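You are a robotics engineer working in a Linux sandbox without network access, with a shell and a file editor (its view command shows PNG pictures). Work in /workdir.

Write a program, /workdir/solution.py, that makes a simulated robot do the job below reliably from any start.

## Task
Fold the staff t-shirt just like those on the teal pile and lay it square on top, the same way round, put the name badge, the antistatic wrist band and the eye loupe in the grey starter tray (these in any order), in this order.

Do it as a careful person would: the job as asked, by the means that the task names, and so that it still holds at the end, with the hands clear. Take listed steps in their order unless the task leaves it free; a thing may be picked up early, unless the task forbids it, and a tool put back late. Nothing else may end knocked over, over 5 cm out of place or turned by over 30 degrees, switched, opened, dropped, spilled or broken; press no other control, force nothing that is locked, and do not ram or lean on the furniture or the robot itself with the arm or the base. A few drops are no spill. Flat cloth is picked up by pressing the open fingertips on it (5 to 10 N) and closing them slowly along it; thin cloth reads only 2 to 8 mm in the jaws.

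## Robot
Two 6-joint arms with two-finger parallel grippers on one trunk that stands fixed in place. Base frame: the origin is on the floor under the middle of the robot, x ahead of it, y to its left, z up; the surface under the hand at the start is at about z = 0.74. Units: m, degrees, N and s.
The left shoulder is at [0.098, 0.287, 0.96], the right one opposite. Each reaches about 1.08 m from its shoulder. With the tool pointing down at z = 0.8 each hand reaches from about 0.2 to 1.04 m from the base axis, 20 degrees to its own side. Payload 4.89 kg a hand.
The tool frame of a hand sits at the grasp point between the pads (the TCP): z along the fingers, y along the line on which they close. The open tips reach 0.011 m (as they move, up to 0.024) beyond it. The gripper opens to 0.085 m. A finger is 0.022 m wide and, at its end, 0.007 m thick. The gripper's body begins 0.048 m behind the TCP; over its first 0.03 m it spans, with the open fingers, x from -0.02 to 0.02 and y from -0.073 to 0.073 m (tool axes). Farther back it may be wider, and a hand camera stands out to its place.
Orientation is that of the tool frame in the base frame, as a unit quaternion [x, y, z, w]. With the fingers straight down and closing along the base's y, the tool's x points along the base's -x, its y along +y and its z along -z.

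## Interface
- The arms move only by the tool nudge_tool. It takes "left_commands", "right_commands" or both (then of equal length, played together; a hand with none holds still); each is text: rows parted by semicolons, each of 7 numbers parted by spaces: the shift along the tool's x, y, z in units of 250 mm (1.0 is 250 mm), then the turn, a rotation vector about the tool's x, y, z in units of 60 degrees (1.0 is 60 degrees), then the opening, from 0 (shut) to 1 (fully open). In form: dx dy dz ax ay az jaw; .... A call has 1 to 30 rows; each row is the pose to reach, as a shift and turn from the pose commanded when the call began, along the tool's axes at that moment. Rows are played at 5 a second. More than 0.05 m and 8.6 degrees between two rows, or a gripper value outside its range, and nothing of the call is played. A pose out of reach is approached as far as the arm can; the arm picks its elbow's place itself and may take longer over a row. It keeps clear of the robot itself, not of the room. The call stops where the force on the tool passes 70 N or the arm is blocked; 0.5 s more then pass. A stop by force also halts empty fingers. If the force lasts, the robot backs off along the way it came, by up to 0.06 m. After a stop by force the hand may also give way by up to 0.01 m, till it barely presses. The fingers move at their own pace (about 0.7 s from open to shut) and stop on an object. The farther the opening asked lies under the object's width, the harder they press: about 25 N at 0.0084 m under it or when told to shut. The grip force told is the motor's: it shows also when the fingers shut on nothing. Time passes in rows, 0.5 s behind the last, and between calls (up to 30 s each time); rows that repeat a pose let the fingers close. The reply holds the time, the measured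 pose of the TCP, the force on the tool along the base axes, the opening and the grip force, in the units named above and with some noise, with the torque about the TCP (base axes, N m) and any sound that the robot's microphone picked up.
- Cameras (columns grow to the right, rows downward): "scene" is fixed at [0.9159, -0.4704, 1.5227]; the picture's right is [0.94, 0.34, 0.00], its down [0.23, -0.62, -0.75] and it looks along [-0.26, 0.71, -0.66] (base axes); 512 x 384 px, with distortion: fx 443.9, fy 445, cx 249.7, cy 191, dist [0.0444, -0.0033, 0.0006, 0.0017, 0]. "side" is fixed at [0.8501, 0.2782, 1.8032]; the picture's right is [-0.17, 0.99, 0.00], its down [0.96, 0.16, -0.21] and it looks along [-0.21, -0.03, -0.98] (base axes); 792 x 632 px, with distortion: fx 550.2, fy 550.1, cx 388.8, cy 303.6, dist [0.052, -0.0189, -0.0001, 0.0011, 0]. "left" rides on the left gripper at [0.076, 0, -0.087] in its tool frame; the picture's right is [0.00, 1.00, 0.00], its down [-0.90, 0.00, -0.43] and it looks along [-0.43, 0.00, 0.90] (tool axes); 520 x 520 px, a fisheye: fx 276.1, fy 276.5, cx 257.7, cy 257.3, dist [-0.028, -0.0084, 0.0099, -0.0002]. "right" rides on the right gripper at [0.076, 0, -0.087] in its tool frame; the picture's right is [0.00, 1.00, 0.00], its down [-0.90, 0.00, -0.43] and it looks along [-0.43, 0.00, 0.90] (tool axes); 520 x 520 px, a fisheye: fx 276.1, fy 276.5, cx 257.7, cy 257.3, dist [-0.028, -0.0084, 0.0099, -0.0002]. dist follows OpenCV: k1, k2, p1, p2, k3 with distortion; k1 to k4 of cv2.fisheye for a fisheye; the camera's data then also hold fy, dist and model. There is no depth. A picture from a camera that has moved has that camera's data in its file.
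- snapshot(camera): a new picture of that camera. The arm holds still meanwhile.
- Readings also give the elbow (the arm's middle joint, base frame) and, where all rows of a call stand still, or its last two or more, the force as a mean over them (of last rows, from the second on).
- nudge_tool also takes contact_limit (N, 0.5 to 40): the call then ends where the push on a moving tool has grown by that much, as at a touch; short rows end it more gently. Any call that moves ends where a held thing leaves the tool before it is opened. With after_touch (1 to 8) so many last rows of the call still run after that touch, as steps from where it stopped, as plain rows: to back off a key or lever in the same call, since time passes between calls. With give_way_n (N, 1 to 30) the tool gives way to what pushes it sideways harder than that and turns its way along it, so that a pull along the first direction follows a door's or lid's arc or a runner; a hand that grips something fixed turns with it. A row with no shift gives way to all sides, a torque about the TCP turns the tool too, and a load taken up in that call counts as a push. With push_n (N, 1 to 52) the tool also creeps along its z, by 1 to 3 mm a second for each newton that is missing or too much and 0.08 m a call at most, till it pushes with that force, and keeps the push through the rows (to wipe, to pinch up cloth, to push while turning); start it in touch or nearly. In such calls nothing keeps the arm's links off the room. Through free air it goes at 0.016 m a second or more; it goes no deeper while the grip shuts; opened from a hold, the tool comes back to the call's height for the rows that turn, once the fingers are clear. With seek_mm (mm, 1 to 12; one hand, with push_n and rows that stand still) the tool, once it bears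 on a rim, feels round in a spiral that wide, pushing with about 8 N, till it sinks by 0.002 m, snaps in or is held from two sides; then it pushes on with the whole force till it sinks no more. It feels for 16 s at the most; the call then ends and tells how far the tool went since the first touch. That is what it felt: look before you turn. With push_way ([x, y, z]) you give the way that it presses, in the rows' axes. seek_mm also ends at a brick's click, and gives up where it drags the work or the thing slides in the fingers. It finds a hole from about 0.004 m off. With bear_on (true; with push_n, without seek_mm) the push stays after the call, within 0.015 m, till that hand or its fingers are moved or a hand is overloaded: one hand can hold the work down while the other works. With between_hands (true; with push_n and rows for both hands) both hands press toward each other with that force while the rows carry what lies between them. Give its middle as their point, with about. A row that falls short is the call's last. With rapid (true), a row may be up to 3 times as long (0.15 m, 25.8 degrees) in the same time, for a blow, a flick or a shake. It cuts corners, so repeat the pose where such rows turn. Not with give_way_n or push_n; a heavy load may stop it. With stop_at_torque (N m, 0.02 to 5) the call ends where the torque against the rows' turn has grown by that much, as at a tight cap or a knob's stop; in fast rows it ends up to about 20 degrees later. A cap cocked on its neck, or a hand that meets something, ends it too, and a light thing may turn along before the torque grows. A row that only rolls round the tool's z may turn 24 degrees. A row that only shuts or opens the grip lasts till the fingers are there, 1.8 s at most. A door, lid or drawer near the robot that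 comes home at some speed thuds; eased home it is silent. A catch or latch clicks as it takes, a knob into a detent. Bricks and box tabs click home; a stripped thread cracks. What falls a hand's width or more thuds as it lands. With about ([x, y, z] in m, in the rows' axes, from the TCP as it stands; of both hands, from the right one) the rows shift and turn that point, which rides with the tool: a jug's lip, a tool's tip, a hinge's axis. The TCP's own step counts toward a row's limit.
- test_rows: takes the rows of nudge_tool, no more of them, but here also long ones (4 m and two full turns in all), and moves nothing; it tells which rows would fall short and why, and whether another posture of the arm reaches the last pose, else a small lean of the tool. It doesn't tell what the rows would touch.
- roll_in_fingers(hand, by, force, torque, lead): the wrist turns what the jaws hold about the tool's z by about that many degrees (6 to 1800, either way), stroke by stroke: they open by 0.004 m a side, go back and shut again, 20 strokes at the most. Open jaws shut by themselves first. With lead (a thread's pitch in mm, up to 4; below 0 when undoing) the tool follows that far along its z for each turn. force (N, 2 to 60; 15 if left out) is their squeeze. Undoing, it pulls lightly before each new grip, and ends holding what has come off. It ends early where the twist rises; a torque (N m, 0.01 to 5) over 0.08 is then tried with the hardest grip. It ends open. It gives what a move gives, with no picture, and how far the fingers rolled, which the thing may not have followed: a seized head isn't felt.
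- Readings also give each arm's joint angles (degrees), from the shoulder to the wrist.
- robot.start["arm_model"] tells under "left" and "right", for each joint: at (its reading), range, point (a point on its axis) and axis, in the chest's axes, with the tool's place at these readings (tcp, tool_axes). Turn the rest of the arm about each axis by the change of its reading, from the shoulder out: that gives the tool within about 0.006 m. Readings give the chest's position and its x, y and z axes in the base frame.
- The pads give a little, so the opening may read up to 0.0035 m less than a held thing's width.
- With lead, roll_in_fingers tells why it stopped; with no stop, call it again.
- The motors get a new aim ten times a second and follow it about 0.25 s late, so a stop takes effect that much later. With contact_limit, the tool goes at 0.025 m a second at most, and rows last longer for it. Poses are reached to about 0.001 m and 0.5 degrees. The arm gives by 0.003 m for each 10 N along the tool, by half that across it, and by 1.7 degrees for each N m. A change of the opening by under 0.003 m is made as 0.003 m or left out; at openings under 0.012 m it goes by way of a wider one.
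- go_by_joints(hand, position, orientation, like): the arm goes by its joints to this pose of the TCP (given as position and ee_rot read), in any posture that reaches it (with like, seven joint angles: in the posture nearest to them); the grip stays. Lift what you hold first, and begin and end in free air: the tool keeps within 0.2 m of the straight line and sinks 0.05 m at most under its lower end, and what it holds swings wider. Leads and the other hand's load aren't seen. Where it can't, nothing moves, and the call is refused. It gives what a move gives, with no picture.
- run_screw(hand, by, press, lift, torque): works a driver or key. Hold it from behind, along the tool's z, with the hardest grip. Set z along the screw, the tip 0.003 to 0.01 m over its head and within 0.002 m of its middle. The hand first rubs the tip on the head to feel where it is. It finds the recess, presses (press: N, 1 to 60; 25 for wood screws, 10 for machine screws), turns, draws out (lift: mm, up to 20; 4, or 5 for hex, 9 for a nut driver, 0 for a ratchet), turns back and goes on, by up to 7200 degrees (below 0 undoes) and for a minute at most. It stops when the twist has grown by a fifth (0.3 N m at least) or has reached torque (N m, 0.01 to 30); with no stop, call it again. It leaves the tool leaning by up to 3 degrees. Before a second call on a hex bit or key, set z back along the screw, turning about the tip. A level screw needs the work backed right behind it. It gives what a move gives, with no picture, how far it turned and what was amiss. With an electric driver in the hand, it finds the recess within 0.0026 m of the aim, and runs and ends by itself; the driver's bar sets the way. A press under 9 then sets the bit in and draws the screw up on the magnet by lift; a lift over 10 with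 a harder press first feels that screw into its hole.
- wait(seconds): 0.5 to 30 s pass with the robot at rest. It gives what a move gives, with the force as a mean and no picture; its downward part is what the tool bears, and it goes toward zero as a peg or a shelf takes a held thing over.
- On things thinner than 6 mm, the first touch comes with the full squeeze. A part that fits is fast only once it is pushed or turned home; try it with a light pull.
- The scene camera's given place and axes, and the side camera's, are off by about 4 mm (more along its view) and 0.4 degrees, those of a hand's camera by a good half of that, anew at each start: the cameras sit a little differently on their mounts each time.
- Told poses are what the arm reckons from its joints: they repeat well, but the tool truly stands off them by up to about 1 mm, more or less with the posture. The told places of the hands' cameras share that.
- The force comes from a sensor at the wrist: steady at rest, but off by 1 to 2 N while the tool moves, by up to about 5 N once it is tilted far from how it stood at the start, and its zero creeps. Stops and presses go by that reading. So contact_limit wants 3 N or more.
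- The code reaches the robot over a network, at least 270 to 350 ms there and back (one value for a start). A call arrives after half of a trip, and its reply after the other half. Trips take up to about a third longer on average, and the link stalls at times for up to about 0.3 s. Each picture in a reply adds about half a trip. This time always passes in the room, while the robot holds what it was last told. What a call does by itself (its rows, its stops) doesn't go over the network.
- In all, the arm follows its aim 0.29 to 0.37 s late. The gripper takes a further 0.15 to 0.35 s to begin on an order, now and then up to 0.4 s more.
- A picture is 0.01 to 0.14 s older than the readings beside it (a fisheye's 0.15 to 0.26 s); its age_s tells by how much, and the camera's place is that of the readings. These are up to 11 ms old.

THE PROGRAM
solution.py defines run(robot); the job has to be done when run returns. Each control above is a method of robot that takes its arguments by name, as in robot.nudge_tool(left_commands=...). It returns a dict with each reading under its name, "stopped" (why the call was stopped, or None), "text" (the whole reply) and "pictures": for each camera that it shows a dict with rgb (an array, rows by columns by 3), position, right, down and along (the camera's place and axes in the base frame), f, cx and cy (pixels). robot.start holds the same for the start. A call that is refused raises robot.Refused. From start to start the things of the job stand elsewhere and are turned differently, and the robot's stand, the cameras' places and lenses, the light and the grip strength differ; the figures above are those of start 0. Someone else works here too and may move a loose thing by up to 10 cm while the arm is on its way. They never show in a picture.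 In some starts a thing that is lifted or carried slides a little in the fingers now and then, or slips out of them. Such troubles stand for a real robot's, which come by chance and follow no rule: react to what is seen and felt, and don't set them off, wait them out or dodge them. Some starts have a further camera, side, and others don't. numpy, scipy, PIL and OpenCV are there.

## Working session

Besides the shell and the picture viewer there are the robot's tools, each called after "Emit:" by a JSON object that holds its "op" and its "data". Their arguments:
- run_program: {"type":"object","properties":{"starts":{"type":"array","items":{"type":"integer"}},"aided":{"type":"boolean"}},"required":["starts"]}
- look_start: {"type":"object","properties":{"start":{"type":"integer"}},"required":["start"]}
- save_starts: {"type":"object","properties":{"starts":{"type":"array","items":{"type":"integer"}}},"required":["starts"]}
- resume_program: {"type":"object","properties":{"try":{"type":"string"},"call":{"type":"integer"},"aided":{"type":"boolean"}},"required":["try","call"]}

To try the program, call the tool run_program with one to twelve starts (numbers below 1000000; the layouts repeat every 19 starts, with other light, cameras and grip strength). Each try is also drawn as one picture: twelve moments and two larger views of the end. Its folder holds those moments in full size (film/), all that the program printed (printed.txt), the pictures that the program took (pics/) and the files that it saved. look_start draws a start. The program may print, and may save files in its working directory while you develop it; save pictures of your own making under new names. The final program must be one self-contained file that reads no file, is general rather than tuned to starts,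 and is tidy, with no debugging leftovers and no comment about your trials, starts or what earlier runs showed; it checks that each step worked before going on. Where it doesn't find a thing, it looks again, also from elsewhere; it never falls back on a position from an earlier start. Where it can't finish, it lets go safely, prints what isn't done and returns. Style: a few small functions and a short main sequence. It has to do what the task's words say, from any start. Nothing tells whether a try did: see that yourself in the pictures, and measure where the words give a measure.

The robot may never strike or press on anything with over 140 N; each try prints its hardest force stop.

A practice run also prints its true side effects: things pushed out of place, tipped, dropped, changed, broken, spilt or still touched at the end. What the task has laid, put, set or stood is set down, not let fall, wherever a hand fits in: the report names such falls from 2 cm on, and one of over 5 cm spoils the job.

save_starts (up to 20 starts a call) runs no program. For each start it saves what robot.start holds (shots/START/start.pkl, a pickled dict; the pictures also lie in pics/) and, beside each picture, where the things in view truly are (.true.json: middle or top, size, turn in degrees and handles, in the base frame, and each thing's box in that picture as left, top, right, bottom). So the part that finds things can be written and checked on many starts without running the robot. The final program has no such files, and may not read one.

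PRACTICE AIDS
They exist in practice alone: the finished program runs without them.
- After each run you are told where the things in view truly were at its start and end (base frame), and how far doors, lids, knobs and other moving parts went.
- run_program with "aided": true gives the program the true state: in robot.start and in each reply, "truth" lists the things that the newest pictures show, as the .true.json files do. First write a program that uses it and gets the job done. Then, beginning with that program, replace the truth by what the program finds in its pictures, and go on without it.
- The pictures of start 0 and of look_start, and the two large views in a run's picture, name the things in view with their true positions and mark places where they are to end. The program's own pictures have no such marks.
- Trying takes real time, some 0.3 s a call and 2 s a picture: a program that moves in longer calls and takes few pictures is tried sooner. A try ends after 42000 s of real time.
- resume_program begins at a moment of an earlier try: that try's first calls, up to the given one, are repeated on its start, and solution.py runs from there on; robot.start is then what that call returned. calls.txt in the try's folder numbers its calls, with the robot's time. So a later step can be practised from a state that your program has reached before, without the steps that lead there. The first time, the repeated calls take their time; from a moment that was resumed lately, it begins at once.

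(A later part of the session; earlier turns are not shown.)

View /tmp/m.jpg

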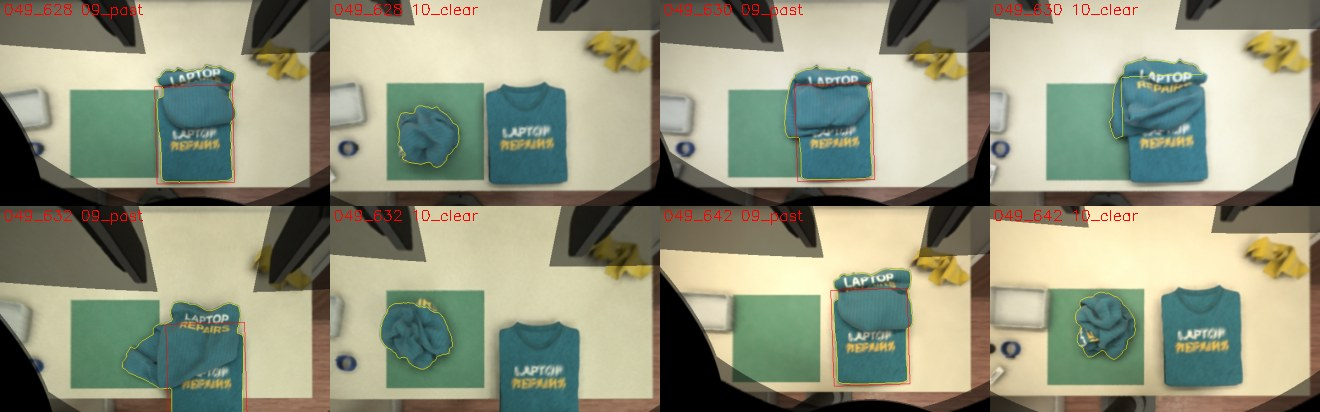

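```bash
cd /workdir; wc -l src/*.py | grep -v x8; cat src/a_head.py; cat src/dbg.py; cat src/b_arm.py
```

```text
    56 src/a_head.py
   200 src/b_arm.py
   206 src/c_see.py
   435 src/d_shirt.py
    36 src/dbg.py
   164 src/e_things.py
    34 src/f_main.py
    83 src/x1.py
   174 src/x2.py
   193 src/x3.py
    11 src/x4.py
    11 src/x5.py
    23 src/x6.py
    32 src/x7.py
    19 src/x9.py
  1692 total
"""Fold the staff t-shirt onto its pile, then put the three small things in the starter tray."""
from functools import partial
from typing import NamedTuple

import cv2
import numpy as np
from scipy import ndimage, stats
from scipy.spatial.transform import Rotation, Slerp
import time, pickle  # DBG

TABLE = 0.74          # height of the bench top
CELL = 0.002          # pixel size of the top views
SIDE = {'left': 1, 'right': -1}
TIP = 0.024           # how far the shut fingertips reach beyond the TCP
THICKEST = 0.026      # the most that pinched cloth reads in the jaws

# Half of the flat shirt's outline: (distance from its middle line, distance below the collar's tips).
NECK, COLLAR, SHOULDER = (0.077, 0.0), (0.090, 0.015), (0.207, 0.075)
CUFF_TOP, CUFF_LOW, ARMPIT, HEM = (0.357, 0.186), (0.281, 0.305), (0.235, 0.287), (0.235, 0.692)
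SLEEVE = [COLLAR, SHOULDER, CUFF_TOP, CUFF_LOW, ARMPIT, (0.235, 0.35)]


class Trouble(Exception):
    """A step did not have the result that it should have."""


def tried(step, *arguments):
    """Run a step; returns whether it worked, and tells why if it did not."""
    try:
        step(*arguments)
        return True
    except Trouble as trouble:
        print(f'{step.__name__}: {trouble}')
        return False


def unit(v):
    return np.asarray(v, float) / (np.linalg.norm(v) + 1e-12)


def heading(v):
    return np.degrees(np.arctan2(v[1], v[0]))


def ray(degrees):
    return np.array([np.cos(np.radians(degrees)), np.sin(np.radians(degrees))])


def wrap(degrees, period=360):
    return (degrees + period / 2) % period - period / 2


def above(xy, height):
    return np.array([xy[0], xy[1], TABLE + height])


# DBG-BEGIN
QUIET = False
T0 = time.time()
COUNT = [0]
CALLS = [0]
def log(*a):
    if not QUIET:
        print(*[np.round(x, 3).tolist() if isinstance(x, (np.ndarray, float, np.floating)) else x for x in a], flush=True)
def note(*a):
    if not QUIET:
        open('trace.txt', 'a').write('# ' + ' '.join(str(np.round(np.asarray(x, float), 3).tolist() if isinstance(x, (np.ndarray, float, np.floating)) else x) for x in a) + '\n')
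def trace(arms, options):
    s = arms.state
    line = '   t=%.1f/%.0f ' % (s['time_s'], time.time() - T0) + ' '.join('%s%s f%s w%.1f' % (h[0], np.round(s[h + '_position'], 3).tolist(), s[h + '_ft_force'], s[h + '_grip_width'] * 1000) for h in SIDE) + ' %s %s' % (options or '', (s['stopped'] or '')[:120])
    for t in s.get('truth') or []:
        if 'neck' in t:
            line += '\n        own %s neck %s open %s top %s corners %s' % (t['own_corners'], t['neck'], t['lies_open'], t['top_z'], t['corners'])
    if not QUIET:
        open('trace.txt', 'a').write(line + '\n')
def show(tag, view, mask=None, lines=(), points=()):
    im = np.clip(view.rgb - 2, 0, 255).astype(np.uint8)[..., ::-1].copy()
    im[~view.seen] //= 2
    if mask is not None:
        im[mask & ~ndimage.binary_erosion(mask)] = (0, 255, 255)
    px = lambda xy: np.rint(np.moveaxis(view.index(xy), 0, -1)[..., ::-1]).astype(np.int32)
    for line in lines:
        cv2.polylines(im, [px(np.array(line))], False, (0, 0, 255), 1)
    for p in points:
        cv2.circle(im, tuple(int(v) for v in px(np.array(p[:2]))), 3, (255, 0, 255), -1)
    COUNT[0] += 1
    cv2.imwrite('v%02d_%s.png' % (COUNT[0], tag), im[::-1, ::-1])
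OUTLINE = [(0, 0.02), NECK, COLLAR, SHOULDER, CUFF_TOP, CUFF_LOW, ARMPIT, HEM]
OUTLINE = OUTLINE + [(-u, v) for u, v in OUTLINE[::-1]]
# DBG-END


# ---------------------------------------------------------------- arms

def tipped(tilt, toward):
    """The turn that swings the tips of hanging fingers toward a heading."""
    return Rotation.from_rotvec(np.append(ray(toward - 90), 0) * tilt, degrees=True)


def tool(yaw=0.0, tilt=0.0, toward=0.0):
    """Fingers down, turned by yaw (0: closing along y), then tipped by tilt toward a heading."""
    return tipped(tilt, toward) * Rotation.from_euler('z', yaw, degrees=True) * Rotation.from_quat([0, 1, 0, 0])


def bearing(hand, p):
    return heading([p[0] - 0.06, p[1] - 0.42 * SIDE[hand]])


def wrist(p, rot):
    return p - rot.apply([0, 0, 0.242 + TIP])


def fits(hand, p, rot):
    """Whether the arm reaches this pose and keeps within the robot's own width on the wall's side."""
    root = np.array([0.06, 0.42 * SIDE[hand], 0.96])
    z, joint = rot.apply([0, 0, 1]), wrist(p, rot) - root
    swing = heading(joint) + SIDE[hand] * np.degrees(np.arcsin(min(1, 0.134 / np.hypot(*joint[:2]))))
    ahead, across = np.append(ray(swing), 0), np.append(ray(swing + 90), 0)
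    link = unit(np.cross(z, across))
    out, up = (joint - 0.1 * link) @ ahead, (joint - 0.1 * link)[2]
    span = np.hypot(out, up)
    if not 0.2 < span < 0.802:
        return False
    elbow = 0.425 * np.cos(np.arctan2(up, out) + np.arccos((span ** 2 + 0.027) / (0.85 * span)))
    roll = np.degrees(np.arctan2(rot.apply([1, 0, 0]) @ np.cross(link, z), -rot.apply([1, 0, 0]) @ link))
    return abs(roll) < 165 and root[1] + max(out * ahead[1], elbow * ahead[1]) < 0.485


def reaching(hand, p, yaw, wish=0, toward=None):
    """The tool orientation with this yaw, leaning (outward) as nearly as wished, in which the hand gets to p, if any."""
    toward = bearing(hand, p) if toward is None else toward
    tilts = sorted(range(-30, 91, 3), key=lambda tilt: abs(tilt - wish))
    rots = (tool(yaw, tilt, toward) for tilt in tilts)
    return next((rot for rot in rots if all(fits(hand, point, rot) for point in np.atleast_2d(p))), None)


def pinching(hand, p, closing, yaw_near, wrists, lean=0, scoop=0):
    """The (yaw, orientation) that gets to p and closes most nearly along a heading.

    The tips are level, unless the rear one is to lie lower and scoop up an edge.
    """
    first = yaw_near + wrap(closing - 90 - yaw_near, 180)
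    choices = [(abs(change) + 1.5 * abs(tilt - lean) + abs(flip) / 6 + 35 * (tilt > 33) + 6 * (scoop - dip),
                first + change + flip, tilt, dip, closing + change)
               for change in range(-90, 91, 10) for flip in (-180, 0, 180) for dip in range(scoop, -1, -6)
               for tilt in range(-60, 43, 3)]    # the camera is on top for a negative tilt
    for _, yaw, tilt, dip, toward in sorted(choices):
        rot = tipped(dip, toward) * tool(yaw, tilt, yaw)
        if max(abs(yaw), abs(yaw - bearing(hand, p))) < 178 and fits(hand, p, rot) \
                and all(np.linalg.norm(wrist(p, rot) - other) > 0.21 for other in wrists):
            note('pinching', SIDE[hand], p, yaw, tilt, dip)  # DBG
            return yaw, rot
    raise Trouble('the cloth is out of reach')


class Arms:
    """The robot's two hands, moved along straight legs; a hand's place is that of its shut fingertips."""

    def __init__(self, robot):
        self.robot, self.state = robot, robot.start
        self.jaw = {hand: min(1.0, self.width(hand) / 0.085) for hand in SIDE}
        self.jaw = {hand: 0.0 if self.state[hand + '_grasp_force'] > 3 else self.jaw[hand] for hand in SIDE}  # DBG
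        self.yaw = {hand: 0.0 for hand in SIDE}

    def place(self, hand):
        return self.state[hand + '_position'] + self.rot(hand).apply([0, 0, TIP])

    def rot(self, hand):
        return Rotation.from_quat(self.state[hand + '_ee_rot'])

    def width(self, hand):
        return self.state[hand + '_grip_width']

    def picture(self, camera):
        return self.robot.snapshot(camera=camera)['pictures'][camera]

    def play(self, paths, **options):
        """Play lists of (position, orientation, opening), one per hand; returns why it stopped, if it did."""
        first = 0
        while first < len(next(iter(paths.values()))):
            commands = {}
            for hand, path in paths.items():
                back, tcp = self.rot(hand).inv(), self.state[hand + '_position']
                rows = [[*back.apply(p - rot.apply([0, 0, TIP]) - tcp) / 0.25,
                         *(back * rot).as_rotvec(degrees=True) / 60, jaw] for p, rot, jaw in path[first:first + 30]]
                commands[hand + '_commands'] = '; '.join(' '.join('%.5f' % v for v in row) for row in rows)
                self.jaw[hand] = rows[-1][-1]
            try:
                self.state = self.robot.nudge_tool(**commands, **options)
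            except self.robot.Refused as refusal:
                raise Trouble(refusal) from None
            trace(self, options)  # DBG
            stopped = self.state['stopped']
            if stopped and 'left the tool' in stopped and all(self.jaw[hand] == 1 for hand in paths):
                first += np.argmin([np.linalg.norm(p - self.place(hand)) for p, *_ in path[first:first + 30]])
            elif stopped:
                return stopped
            elif 'out of reach' in self.state['text']:
                log(self.state['text'].split('out of reach')[1][:130])  # DBG
                raise Trouble('an arm cannot follow its path')
            else:
                first += 30
        return None

    def go(self, *legs, **options):
        """Each leg gives per hand a dict of at, jaw, and rot or yaw, tilt and toward; and perhaps its step or rows."""
        hands = [hand for hand in SIDE if any(hand in leg for leg in legs)]
        paths = {hand: [(self.place(hand), self.rot(hand), self.jaw[hand])] for hand in hands}
        for leg in legs:
            goals, rows = {}, leg.get('rows', 1)
            for hand in hands:
                aim, (p, rot, jaw) = leg.get(hand, {}), paths[hand][-1]
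                self.yaw[hand] = aim.get('yaw', self.yaw[hand])
                at = np.array(aim.get('at', p), float)
                turned = aim.get('rot', rot)
                if 'at' in aim and 'rot' not in aim:
                    turned = reaching(hand, at, self.yaw[hand], aim.get('tilt', 0), aim.get('toward'))
                if turned is None:
                    raise Trouble(f'{at.round(2)} is out of reach for the {hand} hand')
                goals[hand] = at, turned, aim.get('jaw', jaw)
                rows = max(rows, np.linalg.norm(at - p) / leg.get('step', 0.044),
                           np.degrees((rot.inv() * turned).magnitude()) / 8)
            for hand, (at, turned, jaw) in goals.items():
                p, rot, _ = paths[hand][-1]
                between = Slerp([0, 1], Rotation.concatenate([rot, turned]))
                paths[hand] += [(p + (at - p) * t, between(t), jaw)
                                for t in np.linspace(0, 1, int(np.ceil(rows)) + 1)[1:]]
        stopped = self.play({hand: path[1:] for hand, path in paths.items()}, **options)
        if stopped and 'contact_limit' not in options:
            raise Trouble(stopped)
        return stopped

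    def press(self, hands, opening):
        """Bear straight down on the cloth while the jaws close along it."""
        ways = [self.rot(hand).inv().apply([0, 0, -1]) for hand in hands]
        if ways[0] @ ways[-1] < 0.97:
            for hand in hands:
                self.press([hand], opening)
            return
        self.play({hand: [(self.place(hand), self.rot(hand), opening * share) for share in (1, 1, 0.67, 0.33, 0, 0)]
                   for hand in hands}, push_n=7, push_way=unit(sum(ways)).round(4).tolist())

    def pinch(self, opening=0.5, least=0.0015, **spots):
        """Pinch up cloth; a spot is a place on its surface and a heading, into the cloth, along which to close."""
        over, near, wrists = {}, {}, []
        for hand, (p, closing, *lean) in spots.items():
            yaw, rot = pinching(hand, p, closing, self.yaw[hand], wrists, *lean)
            wrists.append(wrist(p, rot))
            over[hand] = dict(at=p + [0, 0, 0.07], yaw=yaw, rot=rot, jaw=opening)
            near[hand] = dict(at=p + [0, 0, 0.002], rot=rot)
        self.go(over, {**near, 'step': 0.02})
        self.press(spots, opening)
        log('pinch', *[round(self.width(hand) * 1000, 1) for hand in spots])  # DBG
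        for hand, (p, closing, *_) in spots.items():
            if not least < self.width(hand) < THICKEST:
                deeper, wider = p + [*0.008 * ray(closing), 0.002], min(1, opening + 0.15)
                self.go({hand: dict(at=p + [0, 0, 0.01], rot=self.rot(hand), jaw=wider), 'rows': 3},
                        {hand: dict(at=deeper, rot=self.rot(hand)), 'rows': 2})
                self.press([hand], wider)
                log('again', round(self.width(hand) * 1000, 1))  # DBG
        self.check(*spots)

    def holds(self, hand):
        return self.jaw[hand] == 0 and 0.0006 < self.width(hand) < THICKEST

    def check(self, *hands):
        for hand in hands:
            if not self.holds(hand):
                raise Trouble(f'the {hand} hand holds no cloth')

    def let_go(self, *hands, opening=0.4, comb=(0, 0)):
        """Open the jaws, stroke the pinched edge flat by a level shift if asked, and draw them up and back."""
        stroke, rise = {'step': 0.015}, {}
        for hand, shift in zip(hands, np.broadcast_to(comb, (len(hands), 2))):
            rot, end = self.rot(hand), self.place(hand) + [*shift, 0]
            for leg, at in (stroke, end), (rise, end + [0, 0, 0.02] - rot.apply([0, 0, 0.07])):
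                relaxed = None if fits(hand, at, rot) else reaching(hand, at, self.yaw[hand])
                leg[hand] = dict(at=at, rot=rot if relaxed is None else relaxed)
        tried(self.go, {**{hand: dict(jaw=opening) for hand in hands}, 'rows': 3}, stroke, rise)

    def feel(self, hand, xy):
        """The height of what stands at a place."""
        self.go({hand: dict(at=above(xy, 0.11), yaw=0, jaw=0), 'rows': 4})
        self.go({hand: dict(at=above(xy, 0.005)), 'step': 0.004}, contact_limit=4)
        return self.place(hand)[2] - TABLE

    def look(self, hand, xy, height, tilt=0):
        """Take a hand over a place, and a picture from there."""
        self.go({hand: dict(at=above(xy, height), yaw=0, tilt=tilt, jaw=1), 'rows': 3}, {'rows': 2})
        return self.picture(hand)
```

```bash
cd /workdir; cat src/c_see.py
```

```text
# ---------------------------------------------------------------- seeing

def project(picture, points):
    """Pixels of base-frame points in a hand camera's fisheye picture."""
    d = points - picture['position']
    x, y, z = d @ picture['right'], d @ picture['down'], d @ picture['along']
    r = np.hypot(x, y) + 1e-9
    t = np.arctan2(r, z)
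    scale = t * np.polyval([*picture['dist'][::-1], 1], t * t) / r
    return picture['cx'] + picture['f'] * x * scale, picture['cy'] + picture['fy'] * y * scale


class View:
    """A picture laid on a level plane: rows run along x and columns along y."""

    def __init__(self, picture, height=0.004, low=(0.1, -1.0), high=(1.35, 0.62), cell=CELL):
        self.picture, self.low, self.cell = picture, np.array(low), cell
        self.xy = np.stack(np.meshgrid(*[np.arange(a, b, cell) for a, b in zip(low, high)], indexing='ij'), -1)
        u, v = project(picture, np.dstack([self.xy, np.full(self.xy.shape[:2], TABLE + height)]))
        rgb = cv2.GaussianBlur(picture['rgb'].astype(np.float32), (0, 0), 0.6)
        self.rgb = cv2.remap(rgb, u.astype(np.float32), v.astype(np.float32), cv2.INTER_LINEAR) + 2
        du, dv = (u - picture['cx']) / picture['f'], (v - picture['cy']) / picture['fy']
        self.seen = (np.hypot(du, dv) < 1.02) & (u > 2) & (u < rgb.shape[1] - 3) & (v > 2) \
            & ((dv < 0.1) | (dv < 0.45) & (np.abs(du) < 0.3))
        self.tone = self.rgb / bench_colour(picture)

    def index(self, xy):
        return np.moveaxis((np.asarray(xy) - self.low) / self.cell, -1, 0)

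    def sample(self, image, xy):
        return ndimage.map_coordinates(image.astype(np.float32), self.index(xy), order=1, mode='nearest')

    def teal(self):
        red, green, blue = np.moveaxis(self.tone, -1, 0)
        return self.seen & (blue > 1.3 * red) & (blue > 1.04 * green) & (blue < 1.6 * green) & (green > 1.12 * red)

    def patches(self, without=False):
        """All teal patches, with their print and their folds' shadows filled in."""
        mask = ndimage.binary_fill_holes(morph(self.teal() & ~np.asarray(without), cv2.MORPH_CLOSE, 2))
        return morph(mask, cv2.MORPH_OPEN, 2)

    def cloth(self, without=False):
        return largest(self.patches(without))

    def lettering(self, cloth):
        """Points of the white and of the yellow line of the print."""
        red, _, blue = np.moveaxis(self.tone, -1, 0)
        inside = morph(cloth, cv2.MORPH_ERODE, 5)
        bright = inside & (red > 1.9 * np.median(red[cloth]))
        return self.xy[bright & (blue > 0.95 * red)], self.xy[bright & (blue < 0.75 * red)]


def bench_colour(picture):
    """The colour of the bright, unclipped, cream parts of a picture: its white balance and exposure."""
    rgb = cv2.blur(picture['rgb'], (5, 5))[::4, ::4].reshape(-1, 3).astype(float) + 2
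    red, green, blue = rgb.T
    cream = (rgb.max(1) < 252) & (red > 0.85 * green) & (red < 1.22 * green) & (blue < 0.97 * green) & (green > 60)
    if cream.sum() < 50:
        return np.array([200.0, 190.0, 160.0])
    return np.median(rgb[cream & (green >= np.median(green[cream]))], axis=0)


def morph(mask, operation, radius):
    disc = cv2.getStructuringElement(cv2.MORPH_ELLIPSE, (2 * radius + 1,) * 2)
    return cv2.morphologyEx(mask.astype(np.uint8), operation, disc) > 0


def largest(mask):
    labels, count = ndimage.label(mask)
    return labels == 1 + np.argmax(np.bincount(labels.ravel())[1:]) if count else mask


def depth_inside(view, mask):
    """Signed distance to a mask's outline, positive inside."""
    return (ndimage.distance_transform_edt(mask) - ndimage.distance_transform_edt(~mask) - (mask - 0.5)) * view.cell


class Frame:
    """Where a shirt lies: the point between its collar's tips, and the heading from there to its hem."""

    def __init__(self, origin, down):
        self.origin, self.down = np.array(origin, float), down
        self.axes = np.array([ray(down - 90), ray(down)])

    def world(self, uv):
        return self.origin + np.asarray(uv) @ self.axes

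    def local(self, xy):
        return (np.asarray(xy) - self.origin) @ self.axes.T


def mirrored(corners):
    return [(-u, v) for u, v in corners[::-1]]


def match_outline(view, cloth, blind, corners, guess, shift, turn, unseen=0.008):
    """Fit a stretch of the shirt's outline to the cloth's; returns its Frame and the mean miss."""
    points, depths = [], []
    for a, b in zip(np.array(corners[:-1]), np.array(corners[1:])):
        inward = unit([a[1] - b[1], b[0] - a[0]])
        for t in np.linspace(0, 1, int(np.linalg.norm(b - a) / 0.012) + 3)[1:-1]:
            points += [a + (b - a) * t + inward * depth for depth in (-0.008, 0.008)]
            depths += [-0.008, 0.008]
    middle = np.mean(points, axis=0)
    points, depth = np.array(points) - middle, np.where(blind, np.nan, depth_inside(view, cloth))
    centre, down, step = guess.world(middle), guess.down, 0.012
    while step > 0.0005:
        grid = np.arange(-shift, shift + 1e-6, step)
        centres = centre + np.stack(np.meshgrid(grid, grid), -1).reshape(-1, 1, 2)
        trials = []
        for angle in down + np.arange(-turn, turn + 1e-6, step * 250):
            rows, columns = np.rint(view.index(centres + Frame((0, 0), angle).world(points))).astype(int)
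            found = depth[rows.clip(0, depth.shape[0] - 1), columns.clip(0, depth.shape[1] - 1)]
            miss = np.nan_to_num(np.minimum(np.abs(found - depths), 0.02), nan=unseen).mean(1)
            trials.append((miss.min(), angle, *centres[miss.argmin(), 0]))
        miss, down, *centre = min(trials)
        shift, turn, step = step, step * 250, step / 3
    return Frame(centre - Frame((0, 0), down).world(middle), down), miss


def front_edge(view):
    """The x at which the bench top begins."""
    red, green, _ = np.moveaxis(view.tone, -1, 0)
    top = view.seen & (green > 0.6) & (red < 1.15 * green) | view.teal()
    share = (top - 0.5 * view.seen)[:, np.abs(view.xy[0, :, 1]) < 0.4].sum(1)
    return view.xy[np.convolve(share, [1] * 12 + [-1] * 12, 'same').argmax(), 0, 0]


def lobe(view, cloth, allowed):
    """A spot just inside the cloth's most protruding part, and the heading across that part."""
    bulk = depth_inside(view, cloth) > 0.7 * depth_inside(view, cloth).max()
    out = ndimage.distance_transform_edt(~bulk) * cloth * allowed
    if not out.any():
        raise Trouble('the shirt is not to be seen')
    return tip_of(view, cloth, view.xy[np.unravel_index(out.argmax(), out.shape)])


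def cuff_of(view, cloth, blind):
    """The tip of a sleeve that lies open, if there is one."""
    if cloth.sum() * view.cell ** 2 < 0.1:
        return None
    guess = Frame(view.xy[cloth].mean(0), 0)
    fitted = [(*match_outline(view, cloth, blind, corners, guess, 0.42, 180, 0.02), side)
              for corners, side in ((SLEEVE, 1), (mirrored(SLEEVE), -1))]
    shirt, miss, side = min(fitted, key=lambda fit: fit[1])
    note('sleeve', miss); cuff_of.miss = miss, shirt.world(SLEEVE if side > 0 else mirrored(SLEEVE))  # DBG
    return tip_of(view, cloth, shirt.world((side * (CUFF_TOP[0] + 0.03), CUFF_TOP[1]))) if miss < 0.0085 else None


def tip_of(view, cloth, toward):
    """A spot just inside the end of the cloth that is nearest to a place, and the heading across that end."""
    points = view.xy[cloth]
    if not len(points):
        raise Trouble('the shirt is not to be seen')
    end = points[np.linalg.norm(points - toward, axis=1).argmin()]
    inward = unit(points[np.linalg.norm(points - end, axis=1) < 0.05].mean(0) - end)
    return end + 0.018 * inward, heading(inward) + 90


def printed_patch(view):
    """The teal patch that shows the most print."""
    labels, _ = ndimage.label(view.patches())
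    patches = [labels == i for i in np.nonzero(np.bincount(labels.ravel()) * view.cell ** 2 > 0.03)[0] if i]
    if not any(all(map(len, view.lettering(patch))) for patch in patches):
        raise Trouble('the pile is not to be seen')
    return max(patches, key=lambda patch: len(view.lettering(patch)[0]))


def middle_of_pile(picture):
    view = View(picture, 0.04)
    return view.xy[printed_patch(view)].mean(0)


def edge(frame, points, axis, sign, span):
    """Where cloth ends along one axis of a frame (the top end if sign is 1), at both ends of a span of the other."""
    local, stations = frame.local(points), np.linspace(*span, 15)
    ends = [(s, sign * np.max(sign * local[close, axis]))
            for s in stations if (close := np.abs(local[:, 1 - axis] - s) < 0.004).any()]
    if len(ends) < 8:
        raise Trouble('an edge of the shirt is not where it should be')
    slope, offset, *_ = stats.theilslopes(*np.transpose(ends)[::-1], method='joint')
    return offset + slope * np.array(span)


class Pile:
    """The pile's top: its height, its size and a Frame at its middle that points from collar to fold."""

    def __init__(self, picture, height):
        view = View(picture, height - 0.005)
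        mask = printed_patch(view)
        white, yellow = (points.mean(0) for points in view.lettering(mask))
        centre, _, angle = cv2.minAreaRect(view.xy[mask].astype(np.float32))
        self.frame = Frame(centre, angle + 90 * round((heading(yellow - white) - angle) / 90))
        self.height, self.size = height, np.ptp(self.frame.local(view.xy[mask]), axis=0)
        self.follow(picture, centre)
        self.home = self.frame

    def follow(self, picture, guess):
        """Find the pile again near a place, by its sides and its fold."""
        view = View(picture, self.height - 0.005)
        outline = np.array([(1, -0.7), (1, 1), (-1, 1), (-1, -0.7)]) * self.size / 2
        self.frame, miss = match_outline(view, view.patches(), ~view.seen, outline, Frame(guess, self.frame.down), 0.12, 15)
        note('pile', miss)  # DBG

    def covers(self, xy, margin):
        return (np.abs(self.frame.local(xy)) < self.size / 2 + margin).all(-1)
```

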